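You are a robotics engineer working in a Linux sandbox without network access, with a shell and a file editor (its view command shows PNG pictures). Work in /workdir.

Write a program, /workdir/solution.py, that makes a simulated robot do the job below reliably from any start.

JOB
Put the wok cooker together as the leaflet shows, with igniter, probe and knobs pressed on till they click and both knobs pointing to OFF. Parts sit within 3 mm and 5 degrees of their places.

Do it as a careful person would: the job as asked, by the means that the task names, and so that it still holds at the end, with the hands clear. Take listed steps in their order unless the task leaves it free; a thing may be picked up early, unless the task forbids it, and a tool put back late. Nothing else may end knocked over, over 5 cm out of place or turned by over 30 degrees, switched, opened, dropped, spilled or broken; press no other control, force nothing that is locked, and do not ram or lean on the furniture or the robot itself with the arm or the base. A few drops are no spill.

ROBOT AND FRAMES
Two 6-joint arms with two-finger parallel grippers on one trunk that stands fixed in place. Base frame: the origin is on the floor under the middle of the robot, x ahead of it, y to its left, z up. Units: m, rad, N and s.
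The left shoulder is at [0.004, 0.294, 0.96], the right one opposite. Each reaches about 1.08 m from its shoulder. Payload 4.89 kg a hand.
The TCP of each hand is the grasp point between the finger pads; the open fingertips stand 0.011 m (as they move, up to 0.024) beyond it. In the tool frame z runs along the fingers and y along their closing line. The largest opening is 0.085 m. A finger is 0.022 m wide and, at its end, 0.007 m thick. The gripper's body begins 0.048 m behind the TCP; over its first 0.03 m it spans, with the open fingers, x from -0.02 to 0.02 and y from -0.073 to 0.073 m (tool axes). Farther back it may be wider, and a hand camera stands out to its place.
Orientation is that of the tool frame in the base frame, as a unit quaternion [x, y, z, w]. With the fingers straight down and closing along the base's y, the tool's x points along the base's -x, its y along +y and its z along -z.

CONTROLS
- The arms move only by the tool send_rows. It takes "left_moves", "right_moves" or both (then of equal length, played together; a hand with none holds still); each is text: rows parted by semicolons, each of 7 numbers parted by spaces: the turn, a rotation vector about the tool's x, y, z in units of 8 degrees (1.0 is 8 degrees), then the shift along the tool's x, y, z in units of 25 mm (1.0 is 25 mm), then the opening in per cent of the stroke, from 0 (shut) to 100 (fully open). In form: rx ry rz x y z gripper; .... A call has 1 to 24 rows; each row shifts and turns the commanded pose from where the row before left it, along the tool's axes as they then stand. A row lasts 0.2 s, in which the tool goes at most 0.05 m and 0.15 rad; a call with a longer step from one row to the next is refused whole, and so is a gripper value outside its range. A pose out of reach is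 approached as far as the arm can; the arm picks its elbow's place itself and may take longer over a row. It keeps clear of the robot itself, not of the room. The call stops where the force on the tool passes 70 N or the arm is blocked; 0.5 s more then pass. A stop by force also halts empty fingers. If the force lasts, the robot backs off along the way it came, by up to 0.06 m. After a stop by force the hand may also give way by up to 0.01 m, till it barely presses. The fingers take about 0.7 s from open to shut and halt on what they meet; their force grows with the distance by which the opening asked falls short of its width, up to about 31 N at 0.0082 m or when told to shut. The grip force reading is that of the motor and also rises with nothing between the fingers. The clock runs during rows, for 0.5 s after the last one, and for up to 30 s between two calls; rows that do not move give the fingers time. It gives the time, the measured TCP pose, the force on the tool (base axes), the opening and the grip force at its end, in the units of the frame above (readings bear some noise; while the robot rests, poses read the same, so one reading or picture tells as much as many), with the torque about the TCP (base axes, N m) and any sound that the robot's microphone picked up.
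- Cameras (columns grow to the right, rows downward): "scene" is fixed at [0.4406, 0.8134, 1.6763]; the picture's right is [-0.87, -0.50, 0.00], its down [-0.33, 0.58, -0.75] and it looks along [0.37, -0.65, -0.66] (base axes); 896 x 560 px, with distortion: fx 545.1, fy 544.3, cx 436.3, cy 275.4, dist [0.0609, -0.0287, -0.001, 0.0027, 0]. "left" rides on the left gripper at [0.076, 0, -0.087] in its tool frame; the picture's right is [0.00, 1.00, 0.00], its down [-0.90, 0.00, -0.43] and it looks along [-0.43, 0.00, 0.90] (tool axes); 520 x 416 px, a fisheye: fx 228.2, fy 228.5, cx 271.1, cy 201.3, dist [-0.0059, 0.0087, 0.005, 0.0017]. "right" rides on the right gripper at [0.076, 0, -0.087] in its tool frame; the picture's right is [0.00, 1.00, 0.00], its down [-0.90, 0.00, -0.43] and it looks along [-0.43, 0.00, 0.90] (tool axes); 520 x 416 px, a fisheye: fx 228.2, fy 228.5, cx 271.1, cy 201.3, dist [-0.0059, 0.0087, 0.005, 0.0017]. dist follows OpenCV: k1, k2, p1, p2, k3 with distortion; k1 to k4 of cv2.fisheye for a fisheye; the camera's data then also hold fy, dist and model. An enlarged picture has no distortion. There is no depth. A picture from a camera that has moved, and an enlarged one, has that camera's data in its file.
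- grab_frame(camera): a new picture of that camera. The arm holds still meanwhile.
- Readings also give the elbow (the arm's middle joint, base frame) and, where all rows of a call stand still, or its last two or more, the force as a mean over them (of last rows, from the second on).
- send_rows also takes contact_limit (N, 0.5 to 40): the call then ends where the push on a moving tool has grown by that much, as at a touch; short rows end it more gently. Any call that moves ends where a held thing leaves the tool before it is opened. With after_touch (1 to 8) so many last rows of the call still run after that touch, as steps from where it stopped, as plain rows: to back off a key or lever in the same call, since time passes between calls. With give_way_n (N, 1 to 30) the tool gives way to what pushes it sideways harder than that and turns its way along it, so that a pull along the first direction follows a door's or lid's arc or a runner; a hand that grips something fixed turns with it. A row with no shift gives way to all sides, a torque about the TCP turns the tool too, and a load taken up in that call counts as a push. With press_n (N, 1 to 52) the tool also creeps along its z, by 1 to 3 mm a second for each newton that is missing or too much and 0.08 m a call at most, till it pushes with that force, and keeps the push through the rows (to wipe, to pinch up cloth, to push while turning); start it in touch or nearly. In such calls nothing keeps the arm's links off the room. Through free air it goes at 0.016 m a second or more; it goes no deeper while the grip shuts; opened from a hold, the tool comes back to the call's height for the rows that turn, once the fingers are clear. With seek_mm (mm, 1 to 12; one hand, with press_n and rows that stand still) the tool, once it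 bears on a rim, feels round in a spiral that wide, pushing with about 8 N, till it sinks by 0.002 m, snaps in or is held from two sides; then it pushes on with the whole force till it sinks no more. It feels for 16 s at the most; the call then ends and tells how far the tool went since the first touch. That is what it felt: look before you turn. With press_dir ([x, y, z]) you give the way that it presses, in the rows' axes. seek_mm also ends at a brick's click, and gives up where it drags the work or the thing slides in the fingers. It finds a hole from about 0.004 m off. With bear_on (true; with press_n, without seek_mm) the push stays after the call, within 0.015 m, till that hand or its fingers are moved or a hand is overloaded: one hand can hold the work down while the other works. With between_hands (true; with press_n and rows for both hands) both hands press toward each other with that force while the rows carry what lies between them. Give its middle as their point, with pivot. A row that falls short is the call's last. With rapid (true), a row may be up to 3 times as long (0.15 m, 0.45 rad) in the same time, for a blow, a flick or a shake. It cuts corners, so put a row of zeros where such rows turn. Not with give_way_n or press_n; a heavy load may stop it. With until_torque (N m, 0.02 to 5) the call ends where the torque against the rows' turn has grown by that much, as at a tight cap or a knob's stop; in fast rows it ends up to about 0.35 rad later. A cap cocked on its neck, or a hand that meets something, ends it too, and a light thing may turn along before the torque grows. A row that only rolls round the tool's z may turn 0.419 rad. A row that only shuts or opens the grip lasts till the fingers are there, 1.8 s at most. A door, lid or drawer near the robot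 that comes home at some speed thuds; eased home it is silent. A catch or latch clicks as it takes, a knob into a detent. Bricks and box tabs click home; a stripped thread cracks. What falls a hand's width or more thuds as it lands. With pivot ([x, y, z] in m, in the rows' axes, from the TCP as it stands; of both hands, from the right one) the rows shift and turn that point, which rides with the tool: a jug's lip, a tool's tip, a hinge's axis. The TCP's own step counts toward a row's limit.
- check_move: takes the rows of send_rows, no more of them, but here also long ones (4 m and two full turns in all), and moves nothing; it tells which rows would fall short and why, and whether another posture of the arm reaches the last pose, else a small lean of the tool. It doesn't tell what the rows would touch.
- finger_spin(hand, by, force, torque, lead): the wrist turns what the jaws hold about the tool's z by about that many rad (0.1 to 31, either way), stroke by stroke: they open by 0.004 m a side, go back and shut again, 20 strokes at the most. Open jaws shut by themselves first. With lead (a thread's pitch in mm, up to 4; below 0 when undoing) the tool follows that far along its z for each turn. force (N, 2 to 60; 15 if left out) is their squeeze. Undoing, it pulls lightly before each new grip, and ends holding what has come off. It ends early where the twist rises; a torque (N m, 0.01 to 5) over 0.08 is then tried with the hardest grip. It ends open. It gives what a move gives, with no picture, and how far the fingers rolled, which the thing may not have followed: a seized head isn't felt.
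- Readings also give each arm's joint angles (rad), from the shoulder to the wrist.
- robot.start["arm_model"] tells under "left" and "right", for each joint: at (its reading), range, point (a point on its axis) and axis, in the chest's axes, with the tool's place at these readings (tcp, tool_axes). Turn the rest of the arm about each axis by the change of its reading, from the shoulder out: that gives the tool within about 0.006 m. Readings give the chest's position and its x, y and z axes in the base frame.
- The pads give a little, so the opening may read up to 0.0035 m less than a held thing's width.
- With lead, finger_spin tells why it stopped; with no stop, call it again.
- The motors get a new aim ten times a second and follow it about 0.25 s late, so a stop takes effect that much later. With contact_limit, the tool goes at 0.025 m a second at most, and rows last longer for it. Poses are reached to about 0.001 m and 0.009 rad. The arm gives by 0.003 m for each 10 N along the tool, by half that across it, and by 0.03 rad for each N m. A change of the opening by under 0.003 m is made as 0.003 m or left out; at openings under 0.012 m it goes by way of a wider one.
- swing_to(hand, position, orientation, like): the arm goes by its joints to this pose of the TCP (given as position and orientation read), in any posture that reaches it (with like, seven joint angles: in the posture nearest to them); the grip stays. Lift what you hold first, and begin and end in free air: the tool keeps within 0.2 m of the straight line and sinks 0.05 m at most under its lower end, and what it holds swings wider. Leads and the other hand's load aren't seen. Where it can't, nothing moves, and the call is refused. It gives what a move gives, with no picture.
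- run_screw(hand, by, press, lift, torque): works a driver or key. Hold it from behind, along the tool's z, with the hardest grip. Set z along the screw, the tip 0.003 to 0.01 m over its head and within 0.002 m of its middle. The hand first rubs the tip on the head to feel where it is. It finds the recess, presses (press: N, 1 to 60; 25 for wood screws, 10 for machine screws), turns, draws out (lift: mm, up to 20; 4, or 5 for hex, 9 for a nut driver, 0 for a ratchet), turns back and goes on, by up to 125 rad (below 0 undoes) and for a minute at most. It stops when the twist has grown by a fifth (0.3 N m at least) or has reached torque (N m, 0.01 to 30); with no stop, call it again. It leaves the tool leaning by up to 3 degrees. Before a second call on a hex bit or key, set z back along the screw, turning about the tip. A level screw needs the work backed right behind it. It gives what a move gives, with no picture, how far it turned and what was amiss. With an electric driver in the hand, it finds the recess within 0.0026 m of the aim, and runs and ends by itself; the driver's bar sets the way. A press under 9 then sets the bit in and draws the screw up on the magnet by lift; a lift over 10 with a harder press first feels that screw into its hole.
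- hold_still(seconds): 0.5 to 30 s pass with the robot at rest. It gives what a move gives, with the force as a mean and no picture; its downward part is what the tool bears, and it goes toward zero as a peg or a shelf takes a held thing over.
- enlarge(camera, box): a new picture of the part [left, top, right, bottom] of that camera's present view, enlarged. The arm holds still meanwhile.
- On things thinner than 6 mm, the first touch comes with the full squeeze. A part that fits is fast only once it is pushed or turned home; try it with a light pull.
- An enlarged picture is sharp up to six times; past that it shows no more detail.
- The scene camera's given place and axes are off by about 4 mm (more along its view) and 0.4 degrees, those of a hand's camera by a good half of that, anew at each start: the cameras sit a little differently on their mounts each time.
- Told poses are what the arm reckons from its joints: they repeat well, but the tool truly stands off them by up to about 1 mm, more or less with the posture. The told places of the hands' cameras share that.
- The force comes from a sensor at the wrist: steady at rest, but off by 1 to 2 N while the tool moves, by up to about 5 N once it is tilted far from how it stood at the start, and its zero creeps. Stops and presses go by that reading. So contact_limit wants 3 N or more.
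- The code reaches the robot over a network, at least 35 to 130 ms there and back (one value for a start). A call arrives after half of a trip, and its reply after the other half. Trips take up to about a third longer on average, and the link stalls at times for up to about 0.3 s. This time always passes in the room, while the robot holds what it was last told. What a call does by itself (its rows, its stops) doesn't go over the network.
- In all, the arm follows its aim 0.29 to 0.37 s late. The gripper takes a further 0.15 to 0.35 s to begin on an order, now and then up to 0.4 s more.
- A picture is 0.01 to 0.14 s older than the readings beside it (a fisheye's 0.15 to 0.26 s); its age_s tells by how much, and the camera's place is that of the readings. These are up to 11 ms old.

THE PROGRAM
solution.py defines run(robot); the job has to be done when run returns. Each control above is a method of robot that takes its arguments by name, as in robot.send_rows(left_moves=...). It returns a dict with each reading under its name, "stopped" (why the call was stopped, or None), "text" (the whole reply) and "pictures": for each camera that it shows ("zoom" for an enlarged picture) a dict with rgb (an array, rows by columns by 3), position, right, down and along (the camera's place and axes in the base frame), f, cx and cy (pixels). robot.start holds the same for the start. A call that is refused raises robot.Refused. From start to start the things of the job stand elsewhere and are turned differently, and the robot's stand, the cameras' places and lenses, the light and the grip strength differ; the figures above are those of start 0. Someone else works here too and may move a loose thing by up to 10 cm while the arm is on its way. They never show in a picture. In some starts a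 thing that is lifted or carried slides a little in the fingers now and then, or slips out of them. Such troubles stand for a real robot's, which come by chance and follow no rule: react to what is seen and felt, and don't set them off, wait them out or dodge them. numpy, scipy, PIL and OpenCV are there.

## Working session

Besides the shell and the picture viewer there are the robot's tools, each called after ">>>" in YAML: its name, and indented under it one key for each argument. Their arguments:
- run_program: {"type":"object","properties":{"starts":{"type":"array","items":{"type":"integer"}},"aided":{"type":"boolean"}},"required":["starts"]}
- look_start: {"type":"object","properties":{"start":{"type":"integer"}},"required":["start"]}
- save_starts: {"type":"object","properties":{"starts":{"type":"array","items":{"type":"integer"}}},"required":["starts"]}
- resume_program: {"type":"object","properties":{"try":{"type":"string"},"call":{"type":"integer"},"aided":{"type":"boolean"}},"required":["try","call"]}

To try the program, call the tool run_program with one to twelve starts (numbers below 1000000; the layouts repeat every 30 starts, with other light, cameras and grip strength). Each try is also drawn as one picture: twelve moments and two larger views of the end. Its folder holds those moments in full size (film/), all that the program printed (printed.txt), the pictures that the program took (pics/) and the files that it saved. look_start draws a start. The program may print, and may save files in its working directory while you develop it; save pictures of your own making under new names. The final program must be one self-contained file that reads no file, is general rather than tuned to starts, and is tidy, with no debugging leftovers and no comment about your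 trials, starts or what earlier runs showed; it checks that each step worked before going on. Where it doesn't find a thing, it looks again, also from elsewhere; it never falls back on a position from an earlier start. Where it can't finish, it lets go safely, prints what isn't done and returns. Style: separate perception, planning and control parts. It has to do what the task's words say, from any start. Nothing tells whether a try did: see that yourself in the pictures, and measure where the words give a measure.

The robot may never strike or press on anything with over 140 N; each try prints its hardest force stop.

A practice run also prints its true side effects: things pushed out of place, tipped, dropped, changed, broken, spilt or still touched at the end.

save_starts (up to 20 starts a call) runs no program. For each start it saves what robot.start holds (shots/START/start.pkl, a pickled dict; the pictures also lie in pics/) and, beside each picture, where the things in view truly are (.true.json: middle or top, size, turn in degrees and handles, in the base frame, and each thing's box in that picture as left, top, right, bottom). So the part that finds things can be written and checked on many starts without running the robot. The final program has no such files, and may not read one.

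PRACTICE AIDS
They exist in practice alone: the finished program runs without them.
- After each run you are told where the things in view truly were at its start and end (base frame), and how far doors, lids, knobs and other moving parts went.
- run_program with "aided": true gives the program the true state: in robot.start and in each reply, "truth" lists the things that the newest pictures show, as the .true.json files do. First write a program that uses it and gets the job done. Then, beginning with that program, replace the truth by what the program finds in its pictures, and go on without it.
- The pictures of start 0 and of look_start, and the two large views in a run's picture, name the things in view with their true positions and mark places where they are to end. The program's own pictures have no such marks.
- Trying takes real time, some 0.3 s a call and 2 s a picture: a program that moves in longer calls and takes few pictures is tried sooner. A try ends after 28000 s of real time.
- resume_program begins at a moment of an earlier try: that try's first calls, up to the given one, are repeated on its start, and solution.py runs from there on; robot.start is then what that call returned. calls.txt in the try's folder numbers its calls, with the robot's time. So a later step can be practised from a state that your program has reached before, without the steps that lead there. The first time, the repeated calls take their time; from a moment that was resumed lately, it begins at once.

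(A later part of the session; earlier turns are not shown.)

```bash
cd /workdir; ls; wc -l src/*; cat src/00_head.py src/10_geometry.py src/20_models.py
```

```text
dev
pics
runs
shots
solution.py
src
start0
   19 src/00_head.py
  306 src/10_geometry.py
  103 src/20_models.py
   45 src/25_colours.py
   87 src/27_kinds.py
  223 src/30_edges.py
  339 src/35_scene.py
 1122 total
"""Assemble the wok cooker as its leaflet shows.

Sections: geometry, models, perception, planning, control, and the job itself.
Poses are 4 x 4 matrices in the base frame; lengths are in metres unless a name says mm.
"""
import itertools
from dataclasses import dataclass, field
from functools import cached_property, lru_cache

import cv2
import numpy as np
from scipy import ndimage
from scipy.spatial.transform import Rotation

MM = 0.001
DEG = np.pi / 180
EX, EY, UP = np.eye(3)


# ======================================================================================
# Geometry
# ======================================================================================

def unit(v):
    v = np.asarray(v, float)
    return v / np.maximum(np.linalg.norm(v, axis=-1, keepdims=True), 1e-12)


def pose(rotation=None, position=(0, 0, 0)):
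    T = np.eye(4)
    if rotation is not None:
        T[:3, :3] = rotation
    T[:3, 3] = position
    return T


def turn(vector):
    """Rotation matrix (or matrices) of a rotation vector."""
    return Rotation.from_rotvec(vector).as_matrix()


def turn_vector(rotation):
    return Rotation.from_matrix(rotation).as_rotvec()


def turn_onto(a, b):
    """The shortest rotation that takes direction a to direction b."""
    axis = np.cross(a, b)
    if np.linalg.norm(axis) < 1e-9:
        axis = np.cross(a, EX if abs(a[0]) < 0.9 else EY) * 1e-12
    return turn(unit(axis * 1e6) * np.arctan2(np.linalg.norm(axis), np.dot(a, b)))


def inverse(T):
    return np.linalg.inv(T)


def apply(T, points):
    """Points carried by a pose; a stack of poses gives a stack of point sets."""
    if T.ndim == 2:
        return np.asarray(points) @ T[:3, :3].T + T[:3, 3]
    return points @ T[:, :3, :3].transpose(0, 2, 1) + T[:, None, :3, 3]


def shifted(T, offset):
    T = T.copy()
    T[..., :3, 3] += offset
    return T


def turned_about(T, rotation, point):
    return pose(rotation, point - rotation @ point) @ T


def angle_between(a, b):
    return np.arccos(np.clip(np.sum(unit(a) * unit(b), axis=-1), -1, 1))


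def lattice(*axes):
    return np.stack(np.meshgrid(*axes, indexing="ij"), -1)


def spaced(low, high, step):
    return np.linspace(low, high, int(np.ceil((high - low) / step - 1e-6)) + 1)


class Solid:
    """A solid made from a counter-clockwise outline (given in mm) and placed by a frame."""

    CELL, MARGIN = 0.25 * MM, 12 * MM

    def __init__(self, outline, frame=None, drawn=None):
        self.outline = np.array(outline, float) * MM
        self.frame = np.eye(4) if frame is None else frame
        self.drawn = range(len(outline)) if drawn is None else drawn  # corners that show as edges
        self.sides = np.roll(self.outline, -1, 0) - self.outline
        self.normals = unit(self.sides[:, ::-1] * [1, -1])
        before = np.roll(self.sides, 1, 0)
        self.convex = before[:, 0] * self.sides[:, 1] >= before[:, 1] * self.sides[:, 0]

    def open_sides(self):
        return range(len(self.outline))

    @cached_property
    def table(self):
        """Signed distance to the outline on a grid."""
        low, high = self.outline.min(0) - self.MARGIN, self.outline.max(0) + self.MARGIN
        p = lattice(*(np.arange(a, b, self.CELL) for a, b in zip(low, high)))
        distance, inside = np.full(p.shape[:2], np.inf), np.zeros(p.shape[:2], bool)
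        for i, (a, side) in enumerate(zip(self.outline, self.sides)):
            d = p - a
            if i in self.open_sides():
                along = np.clip(d @ side / (side @ side), 0, 1)
                distance = np.minimum(distance, np.linalg.norm(d - along[..., None] * side, axis=-1))
            if side[1]:
                inside ^= ((d[..., 1] < 0) != (d[..., 1] < side[1])) & (d[..., 0] < d[..., 1] * side[0] / side[1])
        return low, np.where(inside, -distance, distance).astype(np.float32)

    def flat_distance(self, u, v):
        low, table = self.table
        u, v = (u - low[0]) / self.CELL, (v - low[1]) / self.CELL
        i, j = np.clip(u, 0, table.shape[0] - 1), np.clip(v, 0, table.shape[1] - 1)
        near = table[(i + 0.5).astype(np.intp), (j + 0.5).astype(np.intp)]
        return near + np.sqrt((u - i) ** 2 + (v - j) ** 2) * (0.9 * self.CELL)

    def local(self, points):
        return (points - self.frame[:3, 3]) @ self.frame[:3, :3]

    def crossing(self, starts, heading):
        """How far rays run till they enter and till they leave the solid's bounding box."""
        ends = (self.box[:, None] - self.local(starts)) / (heading @ self.frame[:3, :3] + 1e-12)
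        return ends.min(0).max(1), ends.max(0).min(1)


class Lathe(Solid):
    """The outline (r, z) swept round the z axis."""

    @cached_property
    def box(self):
        (_, bottom), (radius, top) = self.outline.min(0), self.outline.max(0)
        return np.array([(-radius, -radius, bottom), (radius, radius, top)])

    def open_sides(self):
        return [i for i, (a, side) in enumerate(zip(self.outline, self.sides)) if a[0] > 0 or side[0]]

    def distance(self, points):
        p = self.local(points)
        return self.flat_distance(np.sqrt(p[..., 0] ** 2 + p[..., 1] ** 2) + 1e-6, p[..., 2])

    @staticmethod
    def swept(rz, angle):
        rz = np.broadcast_to(rz, (len(angle), 2))
        return np.stack([rz[:, 0] * np.cos(angle), rz[:, 0] * np.sin(angle), rz[:, 1]], 1)

    def creases(self, step):
        """Edge samples as (point, tangent, normals of the two faces, convex)."""
        for i in self.drawn:
            if self.outline[i, 0] > 0:
                n = int(np.clip(2 * np.pi * self.outline[i, 0] / step, 8, 160))
                a = (np.arange(n) + 0.5) * 2 * np.pi / n
                yield (self.swept(self.outline[i], a), self.swept([1, 0], a + np.pi / 2),
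                       self.swept(self.normals[i - 1], a), self.swept(self.normals[i], a), self.convex[i])

    def limbs(self, eye, step):
        """Samples of the lines where the round sides turn away from the eye."""
        e = self.local(eye)
        for i, (a, side, n) in enumerate(zip(self.outline, self.sides, self.normals)):
            length = np.linalg.norm(side)
            if n[0] < 0.3 or length < 2.5 * MM or i not in self.drawn:
                continue
            c = (n[0] * a[0] - n[1] * (e[2] - a[1])) / (n[0] * np.hypot(e[0], e[1]) + 1e-9)
            if abs(c) < 1:
                count = int(length / step) + 1
                rz = np.tile(a + side * ((np.arange(count) + 0.5) / count)[:, None], (2, 1))
                angle = np.arctan2(e[1], e[0]) + np.repeat([-1, 1], count) * np.arccos(c)
                yield self.swept(rz, angle), self.swept(side / length, angle), self.swept(n, angle)

    def skin(self, step):
        for i in self.open_sides():
            a, side = self.outline[i], self.sides[i]
            for t in spaced(0, 1, step / np.linalg.norm(side))[:-1]:
                rz = a + t * side
                angle = spaced(0, 2 * np.pi, step / max(rz[0], 1e-4))[:-1]
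                yield self.swept(rz, angle)


class Prism(Solid):
    """The outline (x, z) drawn out along y to a thickness (in mm)."""

    def __init__(self, outline, thickness, frame=None, drawn=None):
        super().__init__(outline, frame, drawn)
        self.half = thickness * MM / 2
        self.box = np.insert([self.outline.min(0), self.outline.max(0)], 1, [-self.half, self.half], axis=1)

    def distance(self, points):
        p = self.local(points)
        a, b = self.flat_distance(p[..., 0], p[..., 2]), np.abs(p[..., 1]) - self.half
        return np.minimum(np.maximum(a, b), 0) + np.sqrt(np.maximum(a, 0) ** 2 + np.maximum(b, 0) ** 2)

    @staticmethod
    def lifted(xz, y, count):
        xz = np.broadcast_to(xz, (count, 2))
        return np.stack([xz[:, 0], np.broadcast_to(y, count), xz[:, 1]], 1)

    def creases(self, step):
        for i in self.drawn:
            a, side = self.outline[i], self.sides[i]
            n = int(2 * self.half / step) + 1
            t = (np.arange(n) + 0.5) / n
            yield (self.lifted(a, (2 * t - 1) * self.half, n), np.tile(EY, (n, 1)),
                   self.lifted(self.normals[i - 1], 0, n), self.lifted(self.normals[i], 0, n), self.convex[i])
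            if (i + 1) % len(self.outline) in self.drawn:
                n = int(np.linalg.norm(side) / step) + 1
                t = (np.arange(n) + 0.5) / n
                for sign in (-1, 1):
                    yield (self.lifted(a + t[:, None] * side, sign * self.half, n), self.lifted(unit(side), 0, n),
                           self.lifted(self.normals[i], 0, n), np.tile(sign * EY, (n, 1)), True)

    def limbs(self, eye, step):
        return ()

    def skin(self, step):
        rim = np.vstack([a + side * spaced(0, 1, step / np.linalg.norm(side))[:-1, None]
                         for a, side in zip(self.outline, self.sides)])
        for y in spaced(-self.half, self.half, step):
            yield self.lifted(rim, y, len(rim))
        face = lattice(*(spaced(a, b, step) for a, b in zip(self.outline.min(0), self.outline.max(0)))).reshape(-1, 2)
        face = face[self.flat_distance(*face.T) < -step / 3]
        for y in (-self.half, self.half):
            yield self.lifted(face, y, len(face))


def block(x0, x1, width, z0, z1, frame=None, drawn=None):
    return Prism([(x0, z0), (x1, z0), (x1, z1), (x0, z1)], width, frame, drawn)


def line_mark(corners, normal=UP, closed=True):
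    """A mark on a surface, as straight pieces (from, to, surface normal) between corners given in mm."""
    corners = np.array(corners, float) * MM
    pieces = list(zip(corners, np.roll(corners, -1, 0)))
    return [(a, b, np.array(normal, float)) for a, b in (pieces if closed else pieces[:-1])]


def bar_mark(x0, x1, y, width, z):
    return line_mark([(x0, y - width / 2, z), (x1, y - width / 2, z), (x1, y + width / 2, z), (x0, y + width / 2, z)])


def round_mark(x, y, z, radius):
    return line_mark([(x + radius * np.cos(a), y + radius * np.sin(a), z) for a in np.arange(24) * 15 * DEG])


class Shape:
    """A union of solids with marks on it."""

    def __init__(self, solids, marks=()):
        self.solids, self.marks = solids, list(marks)
        self._creases, self._skins = {}, {}

    def distance(self, points):
        return np.minimum.reduce([solid.distance(points) for solid in self.solids])

    def skin(self, step):
        """Points spread over the surface."""
        if step not in self._skins:
            points = np.vstack([apply(s.frame, p) for s in self.solids for p in s.skin(step)])
            self._skins[step] = points[self.distance(points) > -0.6 * MM]
        return self._skins[step]

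    @cached_property
    def bounds(self):
        points = self.skin(8 * MM)
        return points.min(0), points.max(0)

    @cached_property
    def middle(self):
        return (self.bounds[0] + self.bounds[1]) / 2

    @cached_property
    def radius(self):
        return np.linalg.norm(self.skin(8 * MM) - self.middle, axis=1).max()

    def creases(self, step):
        if step not in self._creases:
            rows = []
            for s in self.solids:
                R = s.frame[:3, :3].T
                rows += [(apply(s.frame, p), t @ R, a @ R, b @ R, np.full(len(p), convex))
                         for p, t, a, b, convex in s.creases(step)]
            for a, b, normal in self.marks:
                n = int(np.linalg.norm(b - a) / step) + 1
                normals = np.tile(normal, (n, 1))
                rows.append((a + (b - a) * ((np.arange(n) + 0.5) / n)[:, None], np.tile(unit(b - a), (n, 1)),
                             normals, normals, np.full(n, False)))
            self._creases[step] = [np.concatenate(column) for column in zip(*rows)]
        return self._creases[step]

    def edges(self, eye, step):
        """Edge samples for an eye: points, tangents, outward directions, which face it, which are its contour."""
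        points, tangents, a, b, convex = self.creases(step)
        sight = unit(eye - points)
        front_a, front_b = np.sum(a * sight, 1) > 0.03, np.sum(b * sight, 1) > 0.03
        rows = [(points, tangents, unit(a + b), np.where(convex, front_a | front_b, front_a & front_b),
                 convex & (front_a != front_b))]
        for s in self.solids:
            R = s.frame[:3, :3].T
            rows += [(apply(s.frame, p), t @ R, n @ R, np.full(len(p), True), np.full(len(p), True))
                     for p, t, n in s.limbs(eye, step)]
        return [np.concatenate(column) for column in zip(*rows)]

    def blocks(self, starts, end):
        """Which of the straight paths from starts to the end run into the shape."""
        heading, length = unit(end - starts), np.linalg.norm(end - starts, axis=1)
        hit = np.zeros(len(starts), bool)
        for solid in self.solids:
            t, limit = solid.crossing(starts, heading)
            t, limit = np.maximum(t, 0), np.minimum(limit, length)
            live = np.flatnonzero((t < limit) & ~hit)
            while len(live):
                d = solid.distance(starts[live] + heading[live] * t[live, None])
                hit[live] = d < 0
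                t[live] += np.maximum(d, 1.5 * MM)
                live = live[(d >= 0) & (t[live] < limit[live])]
        return hit


# ======================================================================================
# Models: the gripper, the cooker and its parts (outlines in mm)
# ======================================================================================

STROKE = 85.3 * MM
DOWN = np.diag([-1.0, 1.0, -1.0])  # fingers straight down, camera towards the robot


def fingertip(opening):
    """How far the fingertips stand beyond the TCP; they swing on parallel links."""
    return np.sqrt((57.15 * MM) ** 2 - (opening / 2 - 6 * MM) ** 2) - 32.75 * MM


def finger_corners(opening):
    """Convex pieces, as corners in the tool frame, that hide things from the hand's own camera."""
    h, tip = opening / 2 / MM, fingertip(opening) / MM
    pieces = [lattice([-20, 20], [-26, 26], [-75, -50])]
    for side in (-1, 1):
        knuckle = lattice([-17, 17], [side * (h + 2), side * (h + 34)], [tip - 57, tip - 38])
        pieces += [lattice([-11, 11], [side * h, side * (h + 6.5)], [tip - 38, tip - 1]),
                   lattice([-8, 8], [side * h, side * (h + 13)], [tip - 43, tip - 7]),
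                   np.vstack([knuckle, lattice([-20, 20], [side * 5, side * 75], [-80, -75])])]
    return [piece.reshape(-1, 3) * MM for piece in pieces]


@lru_cache(None)
def hand_spheres(opening):
    """Spheres (x, y, z, radius, clearance wished for) in the tool frame that cover the gripper and its camera."""
    h, tip = opening / 2 / MM, fingertip(opening) / MM
    groups = [([0], [-20, 0, 20], [-68, -90], [21], [8]),
              ([0], [0], [-112, -140, -170, -200], [42], [15]),
              ([-45], [-8, 8], [-95, -112], [16], [12]),
              ([78], [-8, 8], [-98], [23], [12]),
              ([52], [0], [-115], [18], [12])]
    for side in (-1, 1):
        pad = [side * (h + 3.25)]
        groups += [([-2.5, 2.5], pad, [tip - 3.25], [3.25], [3]),
                   ([-6.9, 6.9], pad, [tip - 4.1], [3.25], [3]),
                   ([-7.75, 0, 7.75], pad, tip - np.arange(8.5, 37, 5.2), [3.25], [3]),
                   ([-2.5, 2.5], [side * (h + 6.7)], tip - np.arange(13, 40, 8), [6], [3]),
                   ([-8, 8], [side * (h + 10), side * (h + 24)], [tip - 48], [9.5], [5]),
                   ([-9, 9], [side * (h / 2 + 11), side * (0.7 * h + 32)], [tip / 2 - 61], [11], [6]),
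                   ([-8, 8], [side * (0.4 * h + 44)], [-86], [13], [8])]
    return np.vstack([lattice(*group).reshape(-1, 5) for group in groups]) * MM


class Wire(Shape):
    """Marks alone."""
    middle, radius = np.zeros(3), 0.05


def open_hand_sights():
    """Edges of the open gripper that its camera always sees, in the tool frame."""
    marks = []
    for s in (-1, 1):
        lines = [[(11, 44.13, 3), (11, 44.13, -26.17), (11, 49.23, -26.17), (11, 49.23, 3)],
                 [(11, 44.13, -26.17), (7, 44.13, -26.17)], [(-11, 42.63, -25), (-11, 42.63, 1)],
                 [(4, 42.63, 11.25), (-3, 42.63, 11.25)],
                 [(9, 1, -49.42), (9, 8, -47.53), (9, 15.7, -47.53), (9, 15.7, -50.5)]]
        for line in lines:
            marks += line_mark(np.array(line) * (1, s, 1), unit((1, 0, -1)), closed=False)
    return Wire([], marks)


def on_cooker(x=0.0, y=0.0, z=0.0, yaw=0.0):
    """A pose in the cooker's frame (mm, degrees): origin on its top under the burner, x away from the knobs."""
    return pose(turn(UP * yaw * DEG), np.array([x, y, z]) * MM)


COOKER_HEIGHT = 60 * MM
PIN_Y, STEP_Z, STEM_X, STEM_Y, SOCKET_R = 28.5, 18.2, -152.1, 40.2, 116.2
SOCKET_YAWS = (45, -45, 135, -135)


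def cooker_shape():
    solids = [block(-178, 121, 249, -60, 0, drawn=[]),
              Lathe([(0, 0), (50, 0), (50, 11.2), (48, 13.2), (37.5, 13.2), (37.5, STEP_Z - 2), (35.5, STEP_Z),
                     (11, STEP_Z), (11, 28.7), (9.5, 30.2), (0, 30.2)])]
    marks = []
    for s in (-1, 1):
        solids += [Lathe([(0, STEP_Z), (2.1, STEP_Z), (2.1, 29.7), (1.4, 30.4), (0, 30.4)],
                         on_cooker(0, s * PIN_Y), drawn=[1, 2]),
                   Lathe([(0, 0), (3, 0), (3, 14.8), (2.1, 15.7), (0, 15.7)],
                         on_cooker(STEM_X, s * STEM_Y), drawn=[1, 2])]
        marks += round_mark(0, s * PIN_Y, STEP_Z, 6) + bar_mark(-131.4, -124.4, s * STEM_Y, 3, 0.2)
    solids += [block(SOCKET_R - 25.6, SOCKET_R + 25.6, 27.1, 0, 10.5, on_cooker(yaw=yaw)) for yaw in SOCKET_YAWS]
    return Shape(solids, marks)


COOKER = cooker_shape()
PLUG = Shape([Lathe([(2.2, 0), (7, 0), (7, 19.7), (2.7, 22.8), (1.2, 22.8), (1.2, 27.7), (0, 27.7), (0, 13), (2.2, 13)],
                    drawn=range(6))])
BOWL = Shape([Lathe([(50.8, 0), (86, 0), (86, 15.7), (82.9, 15.7), (82.9, 5.5), (50.8, 2.2)])])
BRASS_CROWN = Shape([Lathe([(11.6, 0), (19, 0), (19, 21.6), (11.6, 21.6)])])
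GREY_CROWN = Shape([Lathe([(38.2, 0), (57, 0), (57, 19.6), (38.2, 19.6)])])
CAP = Shape([Lathe([(0, 0), (11, 0), (11, 6.8), (19.5, 6.8), (19.5, 13.8), (10, 15.7), (0, 16)], drawn=[1, 3, 4])])
RING = Shape([Lathe([(58, 0), (61.4, 0), (61.4, 11.6), (40, 11.6), (40, 6.3), (58, 6.3)], drawn=[1, 2, 3, 4])])
SUPPORT = Shape([block(-22, 22, 20, 0, 13.5),
                 Prism([(-18, 13.5), (12, 13.5), (18, 45.5), (66, 48.5), (66, 54.5), (0, 63.6), (-10, 63.6)], 12)])
KNOB = Shape([Lathe([(0, 0), (19, 0), (19, 7.5), (0, 7.5)]), block(-17.7, 17.7, 13.7, 7.5, 23.8)],
             bar_mark(0, 17.2, 0, 4, 24.1))
```

```bash
cd /workdir; cat src/25_colours.py src/27_kinds.py src/30_edges.py
```

```text
# ======================================================================================
# Perception: colours
# ======================================================================================

def ramp(value, low, high):
    return np.clip((value - low) / (high - low), 0, 1)


def lead(view, a, b):
    """By what share colour channel a leads channel b."""
    first, second = view.smooth[..., a], view.smooth[..., b]
    return (first - second) / (first + second + 20)


def green(view):
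    return ramp(lead(view, 1, 0), 0.10, 0.18) * ramp(lead(view, 1, 2), 0.0, 0.05)


def copper(view):
    over_blue = lead(view, 0, 2)
    return ramp(over_blue, 0.1, 0.22) * ramp(lead(view, 0, 1) / over_blue.clip(0.05), 0.22, 0.32)


def brass(view):
    return ramp(lead(view, 1, 2), 0.15, 0.28) * ramp(lead(view, 1, 0), 0.2, 0.12) * ramp(lead(view, 0, 1), 0.22, 0.16)


def pale(view):
    return ramp(view.smooth.min(2) / view.smooth.max(2).clip(1), 0.6, 0.75) * ramp(view.smooth.min(2), 50, 90)


def white(view):
    value = view.smooth.min(2)
    around = view.surroundings(value, cv2.MORPH_OPEN, 0.035)
    return ramp(value / min(view.level, 165), 0.75, 1.3) * (0.3 + 0.7 * ramp(value / (around + 10), 1.05, 1.45))


def black(view):
    value = view.smooth.max(2)
    around = view.surroundings(value, cv2.MORPH_CLOSE, 0.07)
    dark = ramp(value / view.level, 1.05, 0.65) * (0.55 + 0.45 * ramp(value / (around + 1), 0.9, 0.5))
    dark *= ramp(lead(view, 1, 0), 0.18, 0.1) * ramp(lead(view, 0, 2), 0.2, 0.1)
    return view.surroundings(dark, cv2.MORPH_CLOSE, 0.0075)


# ======================================================================================
# Models: how each kind of part looks, rests, is gripped and is seated
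# ======================================================================================

PAD_CORNER, PAD_FLAT = 5 * MM, 6 * MM  # the radius of a pad's end corners; half the flat between them


@dataclass
class Grip:
    tool: np.ndarray  # the tool's pose in the part's frame
    width: float
    cost: float


def grip_at(point, approach, closing, width, cost, across=0.0, behind=PAD_CORNER):
    """Both ways round of a grip that has a given place of the pad (across it, behind its tip) at a point."""
    for side in (1, -1):
        R = np.column_stack([side * np.cross(closing, approach), side * closing, approach])
        offset = np.array([side * across, 0, fingertip(width) - behind])
        yield Grip(pose(R, point - R @ offset), width, cost)


def corner_grips(point, closing, width, lowest, leans, cost=0.0):
    """Grips from above, leaning about the closing line, whose lower pad corner reaches down to a height (mm)."""
    for lean in np.array(leans) * DEG:
        approach = turn(closing * lean) @ -UP
        across = PAD_FLAT * np.clip(1.5 * np.sin(lean), -1, 1)
        height = lowest * MM + PAD_CORNER + (PAD_FLAT - abs(across)) * abs(np.sin(lean))
        yield from grip_at(np.append(np.array(point) * MM, height), approach, closing, width * MM,
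                           cost + 0.5 * lean ** 2, across)


def plug_grips():
    """Across the sleeve, slanting between side and tip, so that one grip serves it lying and standing."""
    for slant in np.array([0, 15, 25, 35, 45, 55, 65]) * DEG:
        corner = np.array([0.3 * MM, 0, (7.5 + 12 * np.cos(slant)) * MM if slant else 16 * MM])
        approach = -np.cos(slant) * EX - np.sin(slant) * UP
        yield from grip_at(corner, approach, EY, 14 * MM, 0.3, -PAD_FLAT)
    yield from corner_grips((0, 0), EY, 14, 6, (0, -15))


def support_grips():
    for lean in np.arange(-75, 76, 12.5) * DEG:
        yield from grip_at(np.array([4, 0, 46]) * MM, turn(EY * lean) @ -UP, EY, 12 * MM, 0.5 * lean ** 2, 0, 12 * MM)
    for lean in (-75, -60, -45, 45, 60, 75):
        yield from corner_grips((0, -2 * np.sign(lean)), EX, 44, 2, [lean], 1.0)


LEANS = (0, 12, -12, 24, -24, 36, -36, 48, -48, 60, -60)


@dataclass(eq=False)
class Kind:
    name: str
    shape: Shape
    colour: object   # its likeness function; None for bare steel, which is found by its edges alone
    rests: tuple     # attitudes in which it may lie, as rotation vectors in degrees
    grips: list
    round: bool = True
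    spots: tuple = ()  # (colour, points in mm) that tell it from similar things


def knob_grips():
    for lowest, cost in ((9.5, 0), (14, 0.6)):
        yield from corner_grips((0, 0), EY, 13.7, lowest, LEANS, cost)
    yield from corner_grips((0, 0), EX, 35.4, 11, LEANS, 0.5)


def round_grips(middle, width, lowest):
    """Across a round part or its wall; the shallower grips serve where the deep ones lack room."""
    return [grip for k, low in enumerate(lowest) for grip in corner_grips((0, middle), EY, width, low, LEANS, 0.7 * k)]


UPRIGHT, ON_SIDE = (0, 0, 0), (0, 90, 0)
IGNITER = Kind("igniter", PLUG, white, (ON_SIDE, UPRIGHT), list(plug_grips()))
PROBE = Kind("flame probe", PLUG, copper, (ON_SIDE, UPRIGHT), list(plug_grips()))
DRIP_BOWL = Kind("drip bowl", BOWL, None, (UPRIGHT,), round_grips(84.3, 3.5, (6.8,)))
SMALL_CROWN = Kind("brass crown", BRASS_CROWN, brass, (UPRIGHT, (0, 30, 0), ON_SIDE), round_grips(0, 38, (7, 13)))
LARGE_CROWN = Kind("grey crown", GREY_CROWN, None, (UPRIGHT,), round_grips(47.4, 19.2, (7.5,)))
FLAME_CAP = Kind("flame cap", CAP, black, (UPRIGHT, (0, 28, 0)), round_grips(0, 39, (5.5, 8)))
FLAME_RING = Kind("flame ring", RING, black, (UPRIGHT,), round_grips(50.5, 21.8, (2.5,)))
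FINGER = Kind("support finger", SUPPORT, black, (UPRIGHT, (0, 48, 0), (93, 0, 0), (-93, 0, 0), (0, -103, 0)),
              list(support_grips()), round=False)
GAS_KNOB = Kind("knob", KNOB, black, (UPRIGHT, (30, 0, 0), (-30, 0, 0), (0, 30, 0), (0, -30, 0)), list(knob_grips()),
                round=False, spots=((white, [(x, 0, 24) for x in (2, 6, 10, 15)]),))


# ======================================================================================
# Perception: pictures and edge fitting
# ======================================================================================

class View:
    """An undistorted picture with its camera's pose and the things that hide part of it."""

    def __init__(self, picture, camera, hand=None, distance=0.2):
        self.rgb = picture["rgb"]
        self.f, self.centre = picture["f"], np.array([picture["cx"], picture["cy"]], float)
        self.size = np.array(self.rgb.shape[1::-1])
        self.camera = camera
        self.hand = hand  # (tool pose, opening) of the gripper in the picture
        self.distance = distance  # to what is looked at
        self.maps = {}

    @property
    def eye(self):
        return self.camera[:3, 3]

    @cached_property
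    def smooth(self):
        return cv2.GaussianBlur(self.rgb.astype(np.float32), (0, 0), 0.7)

    @cached_property
    def level(self):
        """The picture's usual brightness."""
        return np.percentile(self.smooth.max(2), 60)

    def surroundings(self, image, operation, width):
        """The image with all that is narrower than width (m) closed or opened away."""
        size = int(np.clip(width * self.f / self.distance, 5, 301)) | 1
        return cv2.morphologyEx(cv2.medianBlur(image, 3), operation, np.ones((size, size), np.uint8))

    def likeness(self, colour, slack=0.0):
        """How much each pixel, or the best one within slack (m) of it, has the colour."""
        if (colour, slack) not in self.maps:
            size = int(2 * slack * self.f / self.distance) | 1
            self.maps[colour, slack] = (cv2.dilate(self.likeness(colour), np.ones((size, size), np.uint8)) * self.clear
                                        if slack else colour(self).astype(np.float32))
        return self.maps[colour, slack]

    def cells(self, points):
        """Rows and columns of the pixels nearest to the points."""
        index = np.clip(self.project(points)[0] + 0.5, 0, self.size - 1).astype(np.intp)
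        return index[..., 1], index[..., 0]

    def edge_field(self, blur):
        """Edge strength as a complex number whose angle is twice that of the gradient; blur is in metres."""
        if blur not in self.maps:
            image = np.log(self.smooth + 20)
            doubled = np.mean((cv2.Sobel(image, -1, 1, 0) + 1j * cv2.Sobel(image, -1, 0, 1)) ** 2, 2)
            doubled *= self.clear / (np.abs(doubled) + 0.15)
            sigma = max(blur * self.f / self.distance, 0.8)
            field = cv2.GaussianBlur(np.dstack([doubled.real, doubled.imag]).astype(np.float32), (0, 0), sigma)
            self.maps[blur] = field.view(np.complex64)[..., 0] * np.float32(np.hypot(1, sigma / 1.5))
        return self.maps[blur]

    def project(self, points):
        p = (points - self.eye) @ self.camera[:3, :3]
        depth = np.maximum(p[..., 2], 1e-3)
        return p[..., :2] * (self.f / depth)[..., None] + self.centre, depth

    @cached_property
    def clear(self):
        """1 where the gripper does not stand in the picture."""
        mask = np.ones(self.rgb.shape[:2], np.uint8)
        if self.hand is not None:
            tool, opening = self.hand
            for corners in finger_corners(opening):
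                pixels = np.clip(self.project(apply(tool, corners))[0], -4000, 4000)
                cv2.fillConvexPoly(mask, cv2.convexHull(np.int32(pixels.round())), 0)
        mask[[0, -1]], mask[:, [0, -1]] = 0, 0
        return cv2.erode(mask, np.ones((5, 5), np.uint8))

    def shows(self, pixels):
        index = np.clip(pixels + 0.5, 0, self.size - 1).astype(np.intp)
        return self.clear[index[..., 1], index[..., 0]] > 0

    @staticmethod
    def sample(image, pixels):
        """Bilinear samples of an image at pixels of any leading shape."""
        rows = np.float32(pixels.reshape(len(pixels), -1, 2))
        values = cv2.remap(image, rows, None, cv2.INTER_LINEAR, borderMode=cv2.BORDER_REPLICATE)
        return values.reshape(pixels.shape[:-1] + image.shape[2:])


@dataclass
class Traces:
    """A model's edge samples in one view, each with the likeliest picture edges across it."""
    index: np.ndarray      # which of the model's samples
    points: np.ndarray     # base frame
    normals: np.ndarray    # in the picture, pointing off the model
    gain: np.ndarray       # pixels along the normal per metre of movement of the point
    scale: np.ndarray      # pixels per metre
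    contour: np.ndarray
    offsets: np.ndarray    # pixels from the sample to each candidate edge
    strengths: np.ndarray  # 0 to 1


def visible_edges(shape, T, view, step, blockers=()):
    """The model's edge samples that the view shows: index, points, tangents, outward directions, contour flags."""
    eye = apply(inverse(T), view.eye)
    points, tangents, outward, facing, contour = shape.edges(eye, step)
    index = np.flatnonzero(facing & view.shows(view.project(apply(T, points))[0]))
    starts = points[index] + outward[index] * 0.5 * MM + unit(eye - points[index]) * 0.5 * MM
    index = index[~shape.blocks(starts, eye)]
    for other, place in blockers:
        starts = apply(inverse(place) @ T, points[index] + unit(eye - points[index]) * 2.5 * MM)
        index = index[~other.blocks(starts, apply(inverse(place), view.eye))]
    R = T[:3, :3].T
    return index, apply(T, points[index]), tangents[index] @ R, outward[index] @ R, contour[index]


def trace_edges(shape, T, view, step, reach, blockers=(), colour=None):
    """Look for picture edges within reach (m) across the model's edges; a contour must leave the colour."""
    index, points, tangents, outward, contour = visible_edges(shape, T, view, step, blockers)
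    if len(index) < 4:
        return None
    pixels, depth = view.project(points)
    along = unit(view.project(points + tangents * 1e-4)[0] - pixels)
    normals = along[:, ::-1] * [1, -1]
    normals *= np.where(np.sum(normals * (view.project(points + outward * 1e-4)[0] - pixels), 1) < 0, -1, 1)[:, None]
    scale = view.f / depth
    in_camera = np.column_stack([normals, -np.sum(normals * (pixels - view.centre), 1) / view.f])
    gain = in_camera @ view.camera[:3, :3].T * scale[:, None]

    span = int(np.clip(reach * np.median(scale), 3, 60)) + 3
    across = np.arange(-span, span + 1)
    length = np.linspace(-1, 1, 5) * np.clip(0.4 * step * np.median(scale), 1.5, 4)
    grid = (pixels[:, None, None] + across[:, None, None] * normals[:, None, None]
            + length[:, None] * along[:, None, None])
    profile = view.sample(view.smooth, grid).mean(2)
    slope = np.linalg.norm(profile[:, 2:] - profile[:, :-2], axis=2)
    level = ndimage.uniform_filter1d(profile.mean(2), 5, axis=1)[:, 2:-2]
    before, here, after = slope[:, :-2], slope[:, 1:-1], slope[:, 2:]
    contrast = here / (level + 25)
    strength = np.where((here >= before) & (here > after), contrast ** 2 / (contrast ** 2 + 0.13 ** 2), 0)
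    strength *= view.shows(grid[:, 2:-2, 2])
    if colour is not None:
        likeness = view.sample(view.likeness(colour), grid).mean(2)
        drop = likeness[:, :-4] - likeness[:, 4:]
        strength *= np.where(contour[:, None], np.clip(0.35 + 2 * drop, 0.1, 1), 0.6)
    place = across[2:-2] + 0.5 * (before - after) / np.minimum(before - 2 * here + after, -1e-6)
    best = np.argsort(-strength * np.exp(-0.5 * (across[2:-2] / span) ** 2), axis=1)[:, :4]
    return Traces(index, points, normals, gain, scale, contour,
                  np.clip(np.take_along_axis(place, best, 1), -span, span), np.take_along_axis(strength, best, 1))


def solve_traces(jacobian, offsets, strengths, widths, information, prior_offset):
    """Robust least squares for the parameter step that brings the samples onto picture edges."""
    step = np.zeros(jacobian.shape[1])
    for width in widths:
        residual = offsets - (jacobian @ step)[:, None]
        weight = strengths * np.exp(-0.5 * (residual / width[:, None]) ** 2)
        weight /= weight.sum(1, keepdims=True) + 0.15
        weight /= (3 * width[:, None]) ** 2
        normal = (jacobian.T * weight.sum(1)) @ jacobian + information
        step = np.linalg.solve(normal, jacobian.T @ np.sum(weight * offsets, 1) + information @ prior_offset)
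    return step


@dataclass
class Fit:
    pose: np.ndarray
    support: float   # share of the visible model edges that lie on picture edges
    contour: float   # the same for its contour alone
    count: int


def fit_pose(shape, T, views, reaches, spread, prior=None, axes=np.eye(3), blockers=(), colour=None, density=90):
    """Refine a pose so that the shape's edges lie on the pictures' edges.

    reaches are the search widths of the rounds. spread gives the standard deviations (m, rad) of the prior pose,
    each one number or three along the axes. Each view may slide a little, as arm poses are not exact.
    """
    prior = T if prior is None else prior
    step = round(float(np.clip(2 * np.pi * shape.radius / density, 1.2 * MM, 8 * MM)), 4)
    deviations = np.concatenate([np.broadcast_to(s, 3) for s in spread])
    slide_deviation = 0.45 * MM if len(views) > 1 else 1e-7
    information = np.diag(np.concatenate([deviations, np.full(2 * len(views), slide_deviation)]) ** -2.0)
    slides = np.zeros(2 * len(views))
    result = Fit(T, 0.0, 0.0, 0)
    for reach in reaches:
        middle = apply(T, shape.middle)
        rows = []
        for k, view in enumerate(views):
            traces = trace_edges(shape, T, view, step, reach, blockers, colour)
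            if traces is not None:
                jacobian = np.zeros((len(traces.index), len(information)))
                jacobian[:, :3] = traces.gain @ axes
                jacobian[:, 3:6] = np.cross(traces.points - middle, traces.gain) @ axes
                jacobian[:, 6 + 2 * k:8 + 2 * k] = traces.normals * traces.scale[:, None]
                rows.append((jacobian, traces.offsets - (jacobian[:, 6:] @ slides)[:, None], traces.strengths,
                             traces.scale, traces.contour))
        if not rows:
            return Fit(T, 0.0, 0.0, 0)
        jacobian, offsets, strengths, scale, contour = (np.concatenate(column) for column in zip(*rows))
        widths = [np.maximum(reach * scale * share, 0.6) for share in (0.6, 0.6, 0.45, 0.35, 0.25, 0.2, 0.15, 0.15)]
        to_prior = np.concatenate([(apply(prior, shape.middle) - middle) @ axes,
                                   turn_vector(prior[:3, :3] @ T[:3, :3].T) @ axes, -slides])
        change = solve_traces(jacobian, offsets, strengths, widths, information, to_prior)
        T = shifted(turned_about(T, turn(axes @ change[3:6]), middle), axes @ change[:3])
        slides += change[6:]
        miss = (offsets - (jacobian @ change)[:, None]) / np.maximum(0.3 * MM * scale, 0.8)[:, None]
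        agreement = np.max(strengths * np.exp(-0.5 * miss ** 2), axis=1)
        result = Fit(T, agreement.mean(), agreement[contour].mean() if contour.any() else 0.0, len(agreement))
    return result


def calibrate_mount(picture, told_mount):
    """The camera's true pose on its hand, from a picture of the open fingers; None if they cannot be made out."""
    sights, view = open_hand_sights(), View(picture, told_mount)

    def fit_from(T, reaches):
        return fit_pose(sights, T, [view], np.array(reaches) * MM, (4 * MM, 0.005), np.eye(4), density=240)

    rough = [fit_from(pose(None, np.array(offset) * MM), (4, 2.5, 1.2))
             for offset in itertools.product((-4, 0, 4), (-2.5, 2.5), (-4, 0, 4))]
    best = fit_from(max(rough, key=lambda fit: fit.support).pose, (1, 0.7, 0.5))
    return inverse(best.pose) @ told_mount if best.support > 0.6 else None
```

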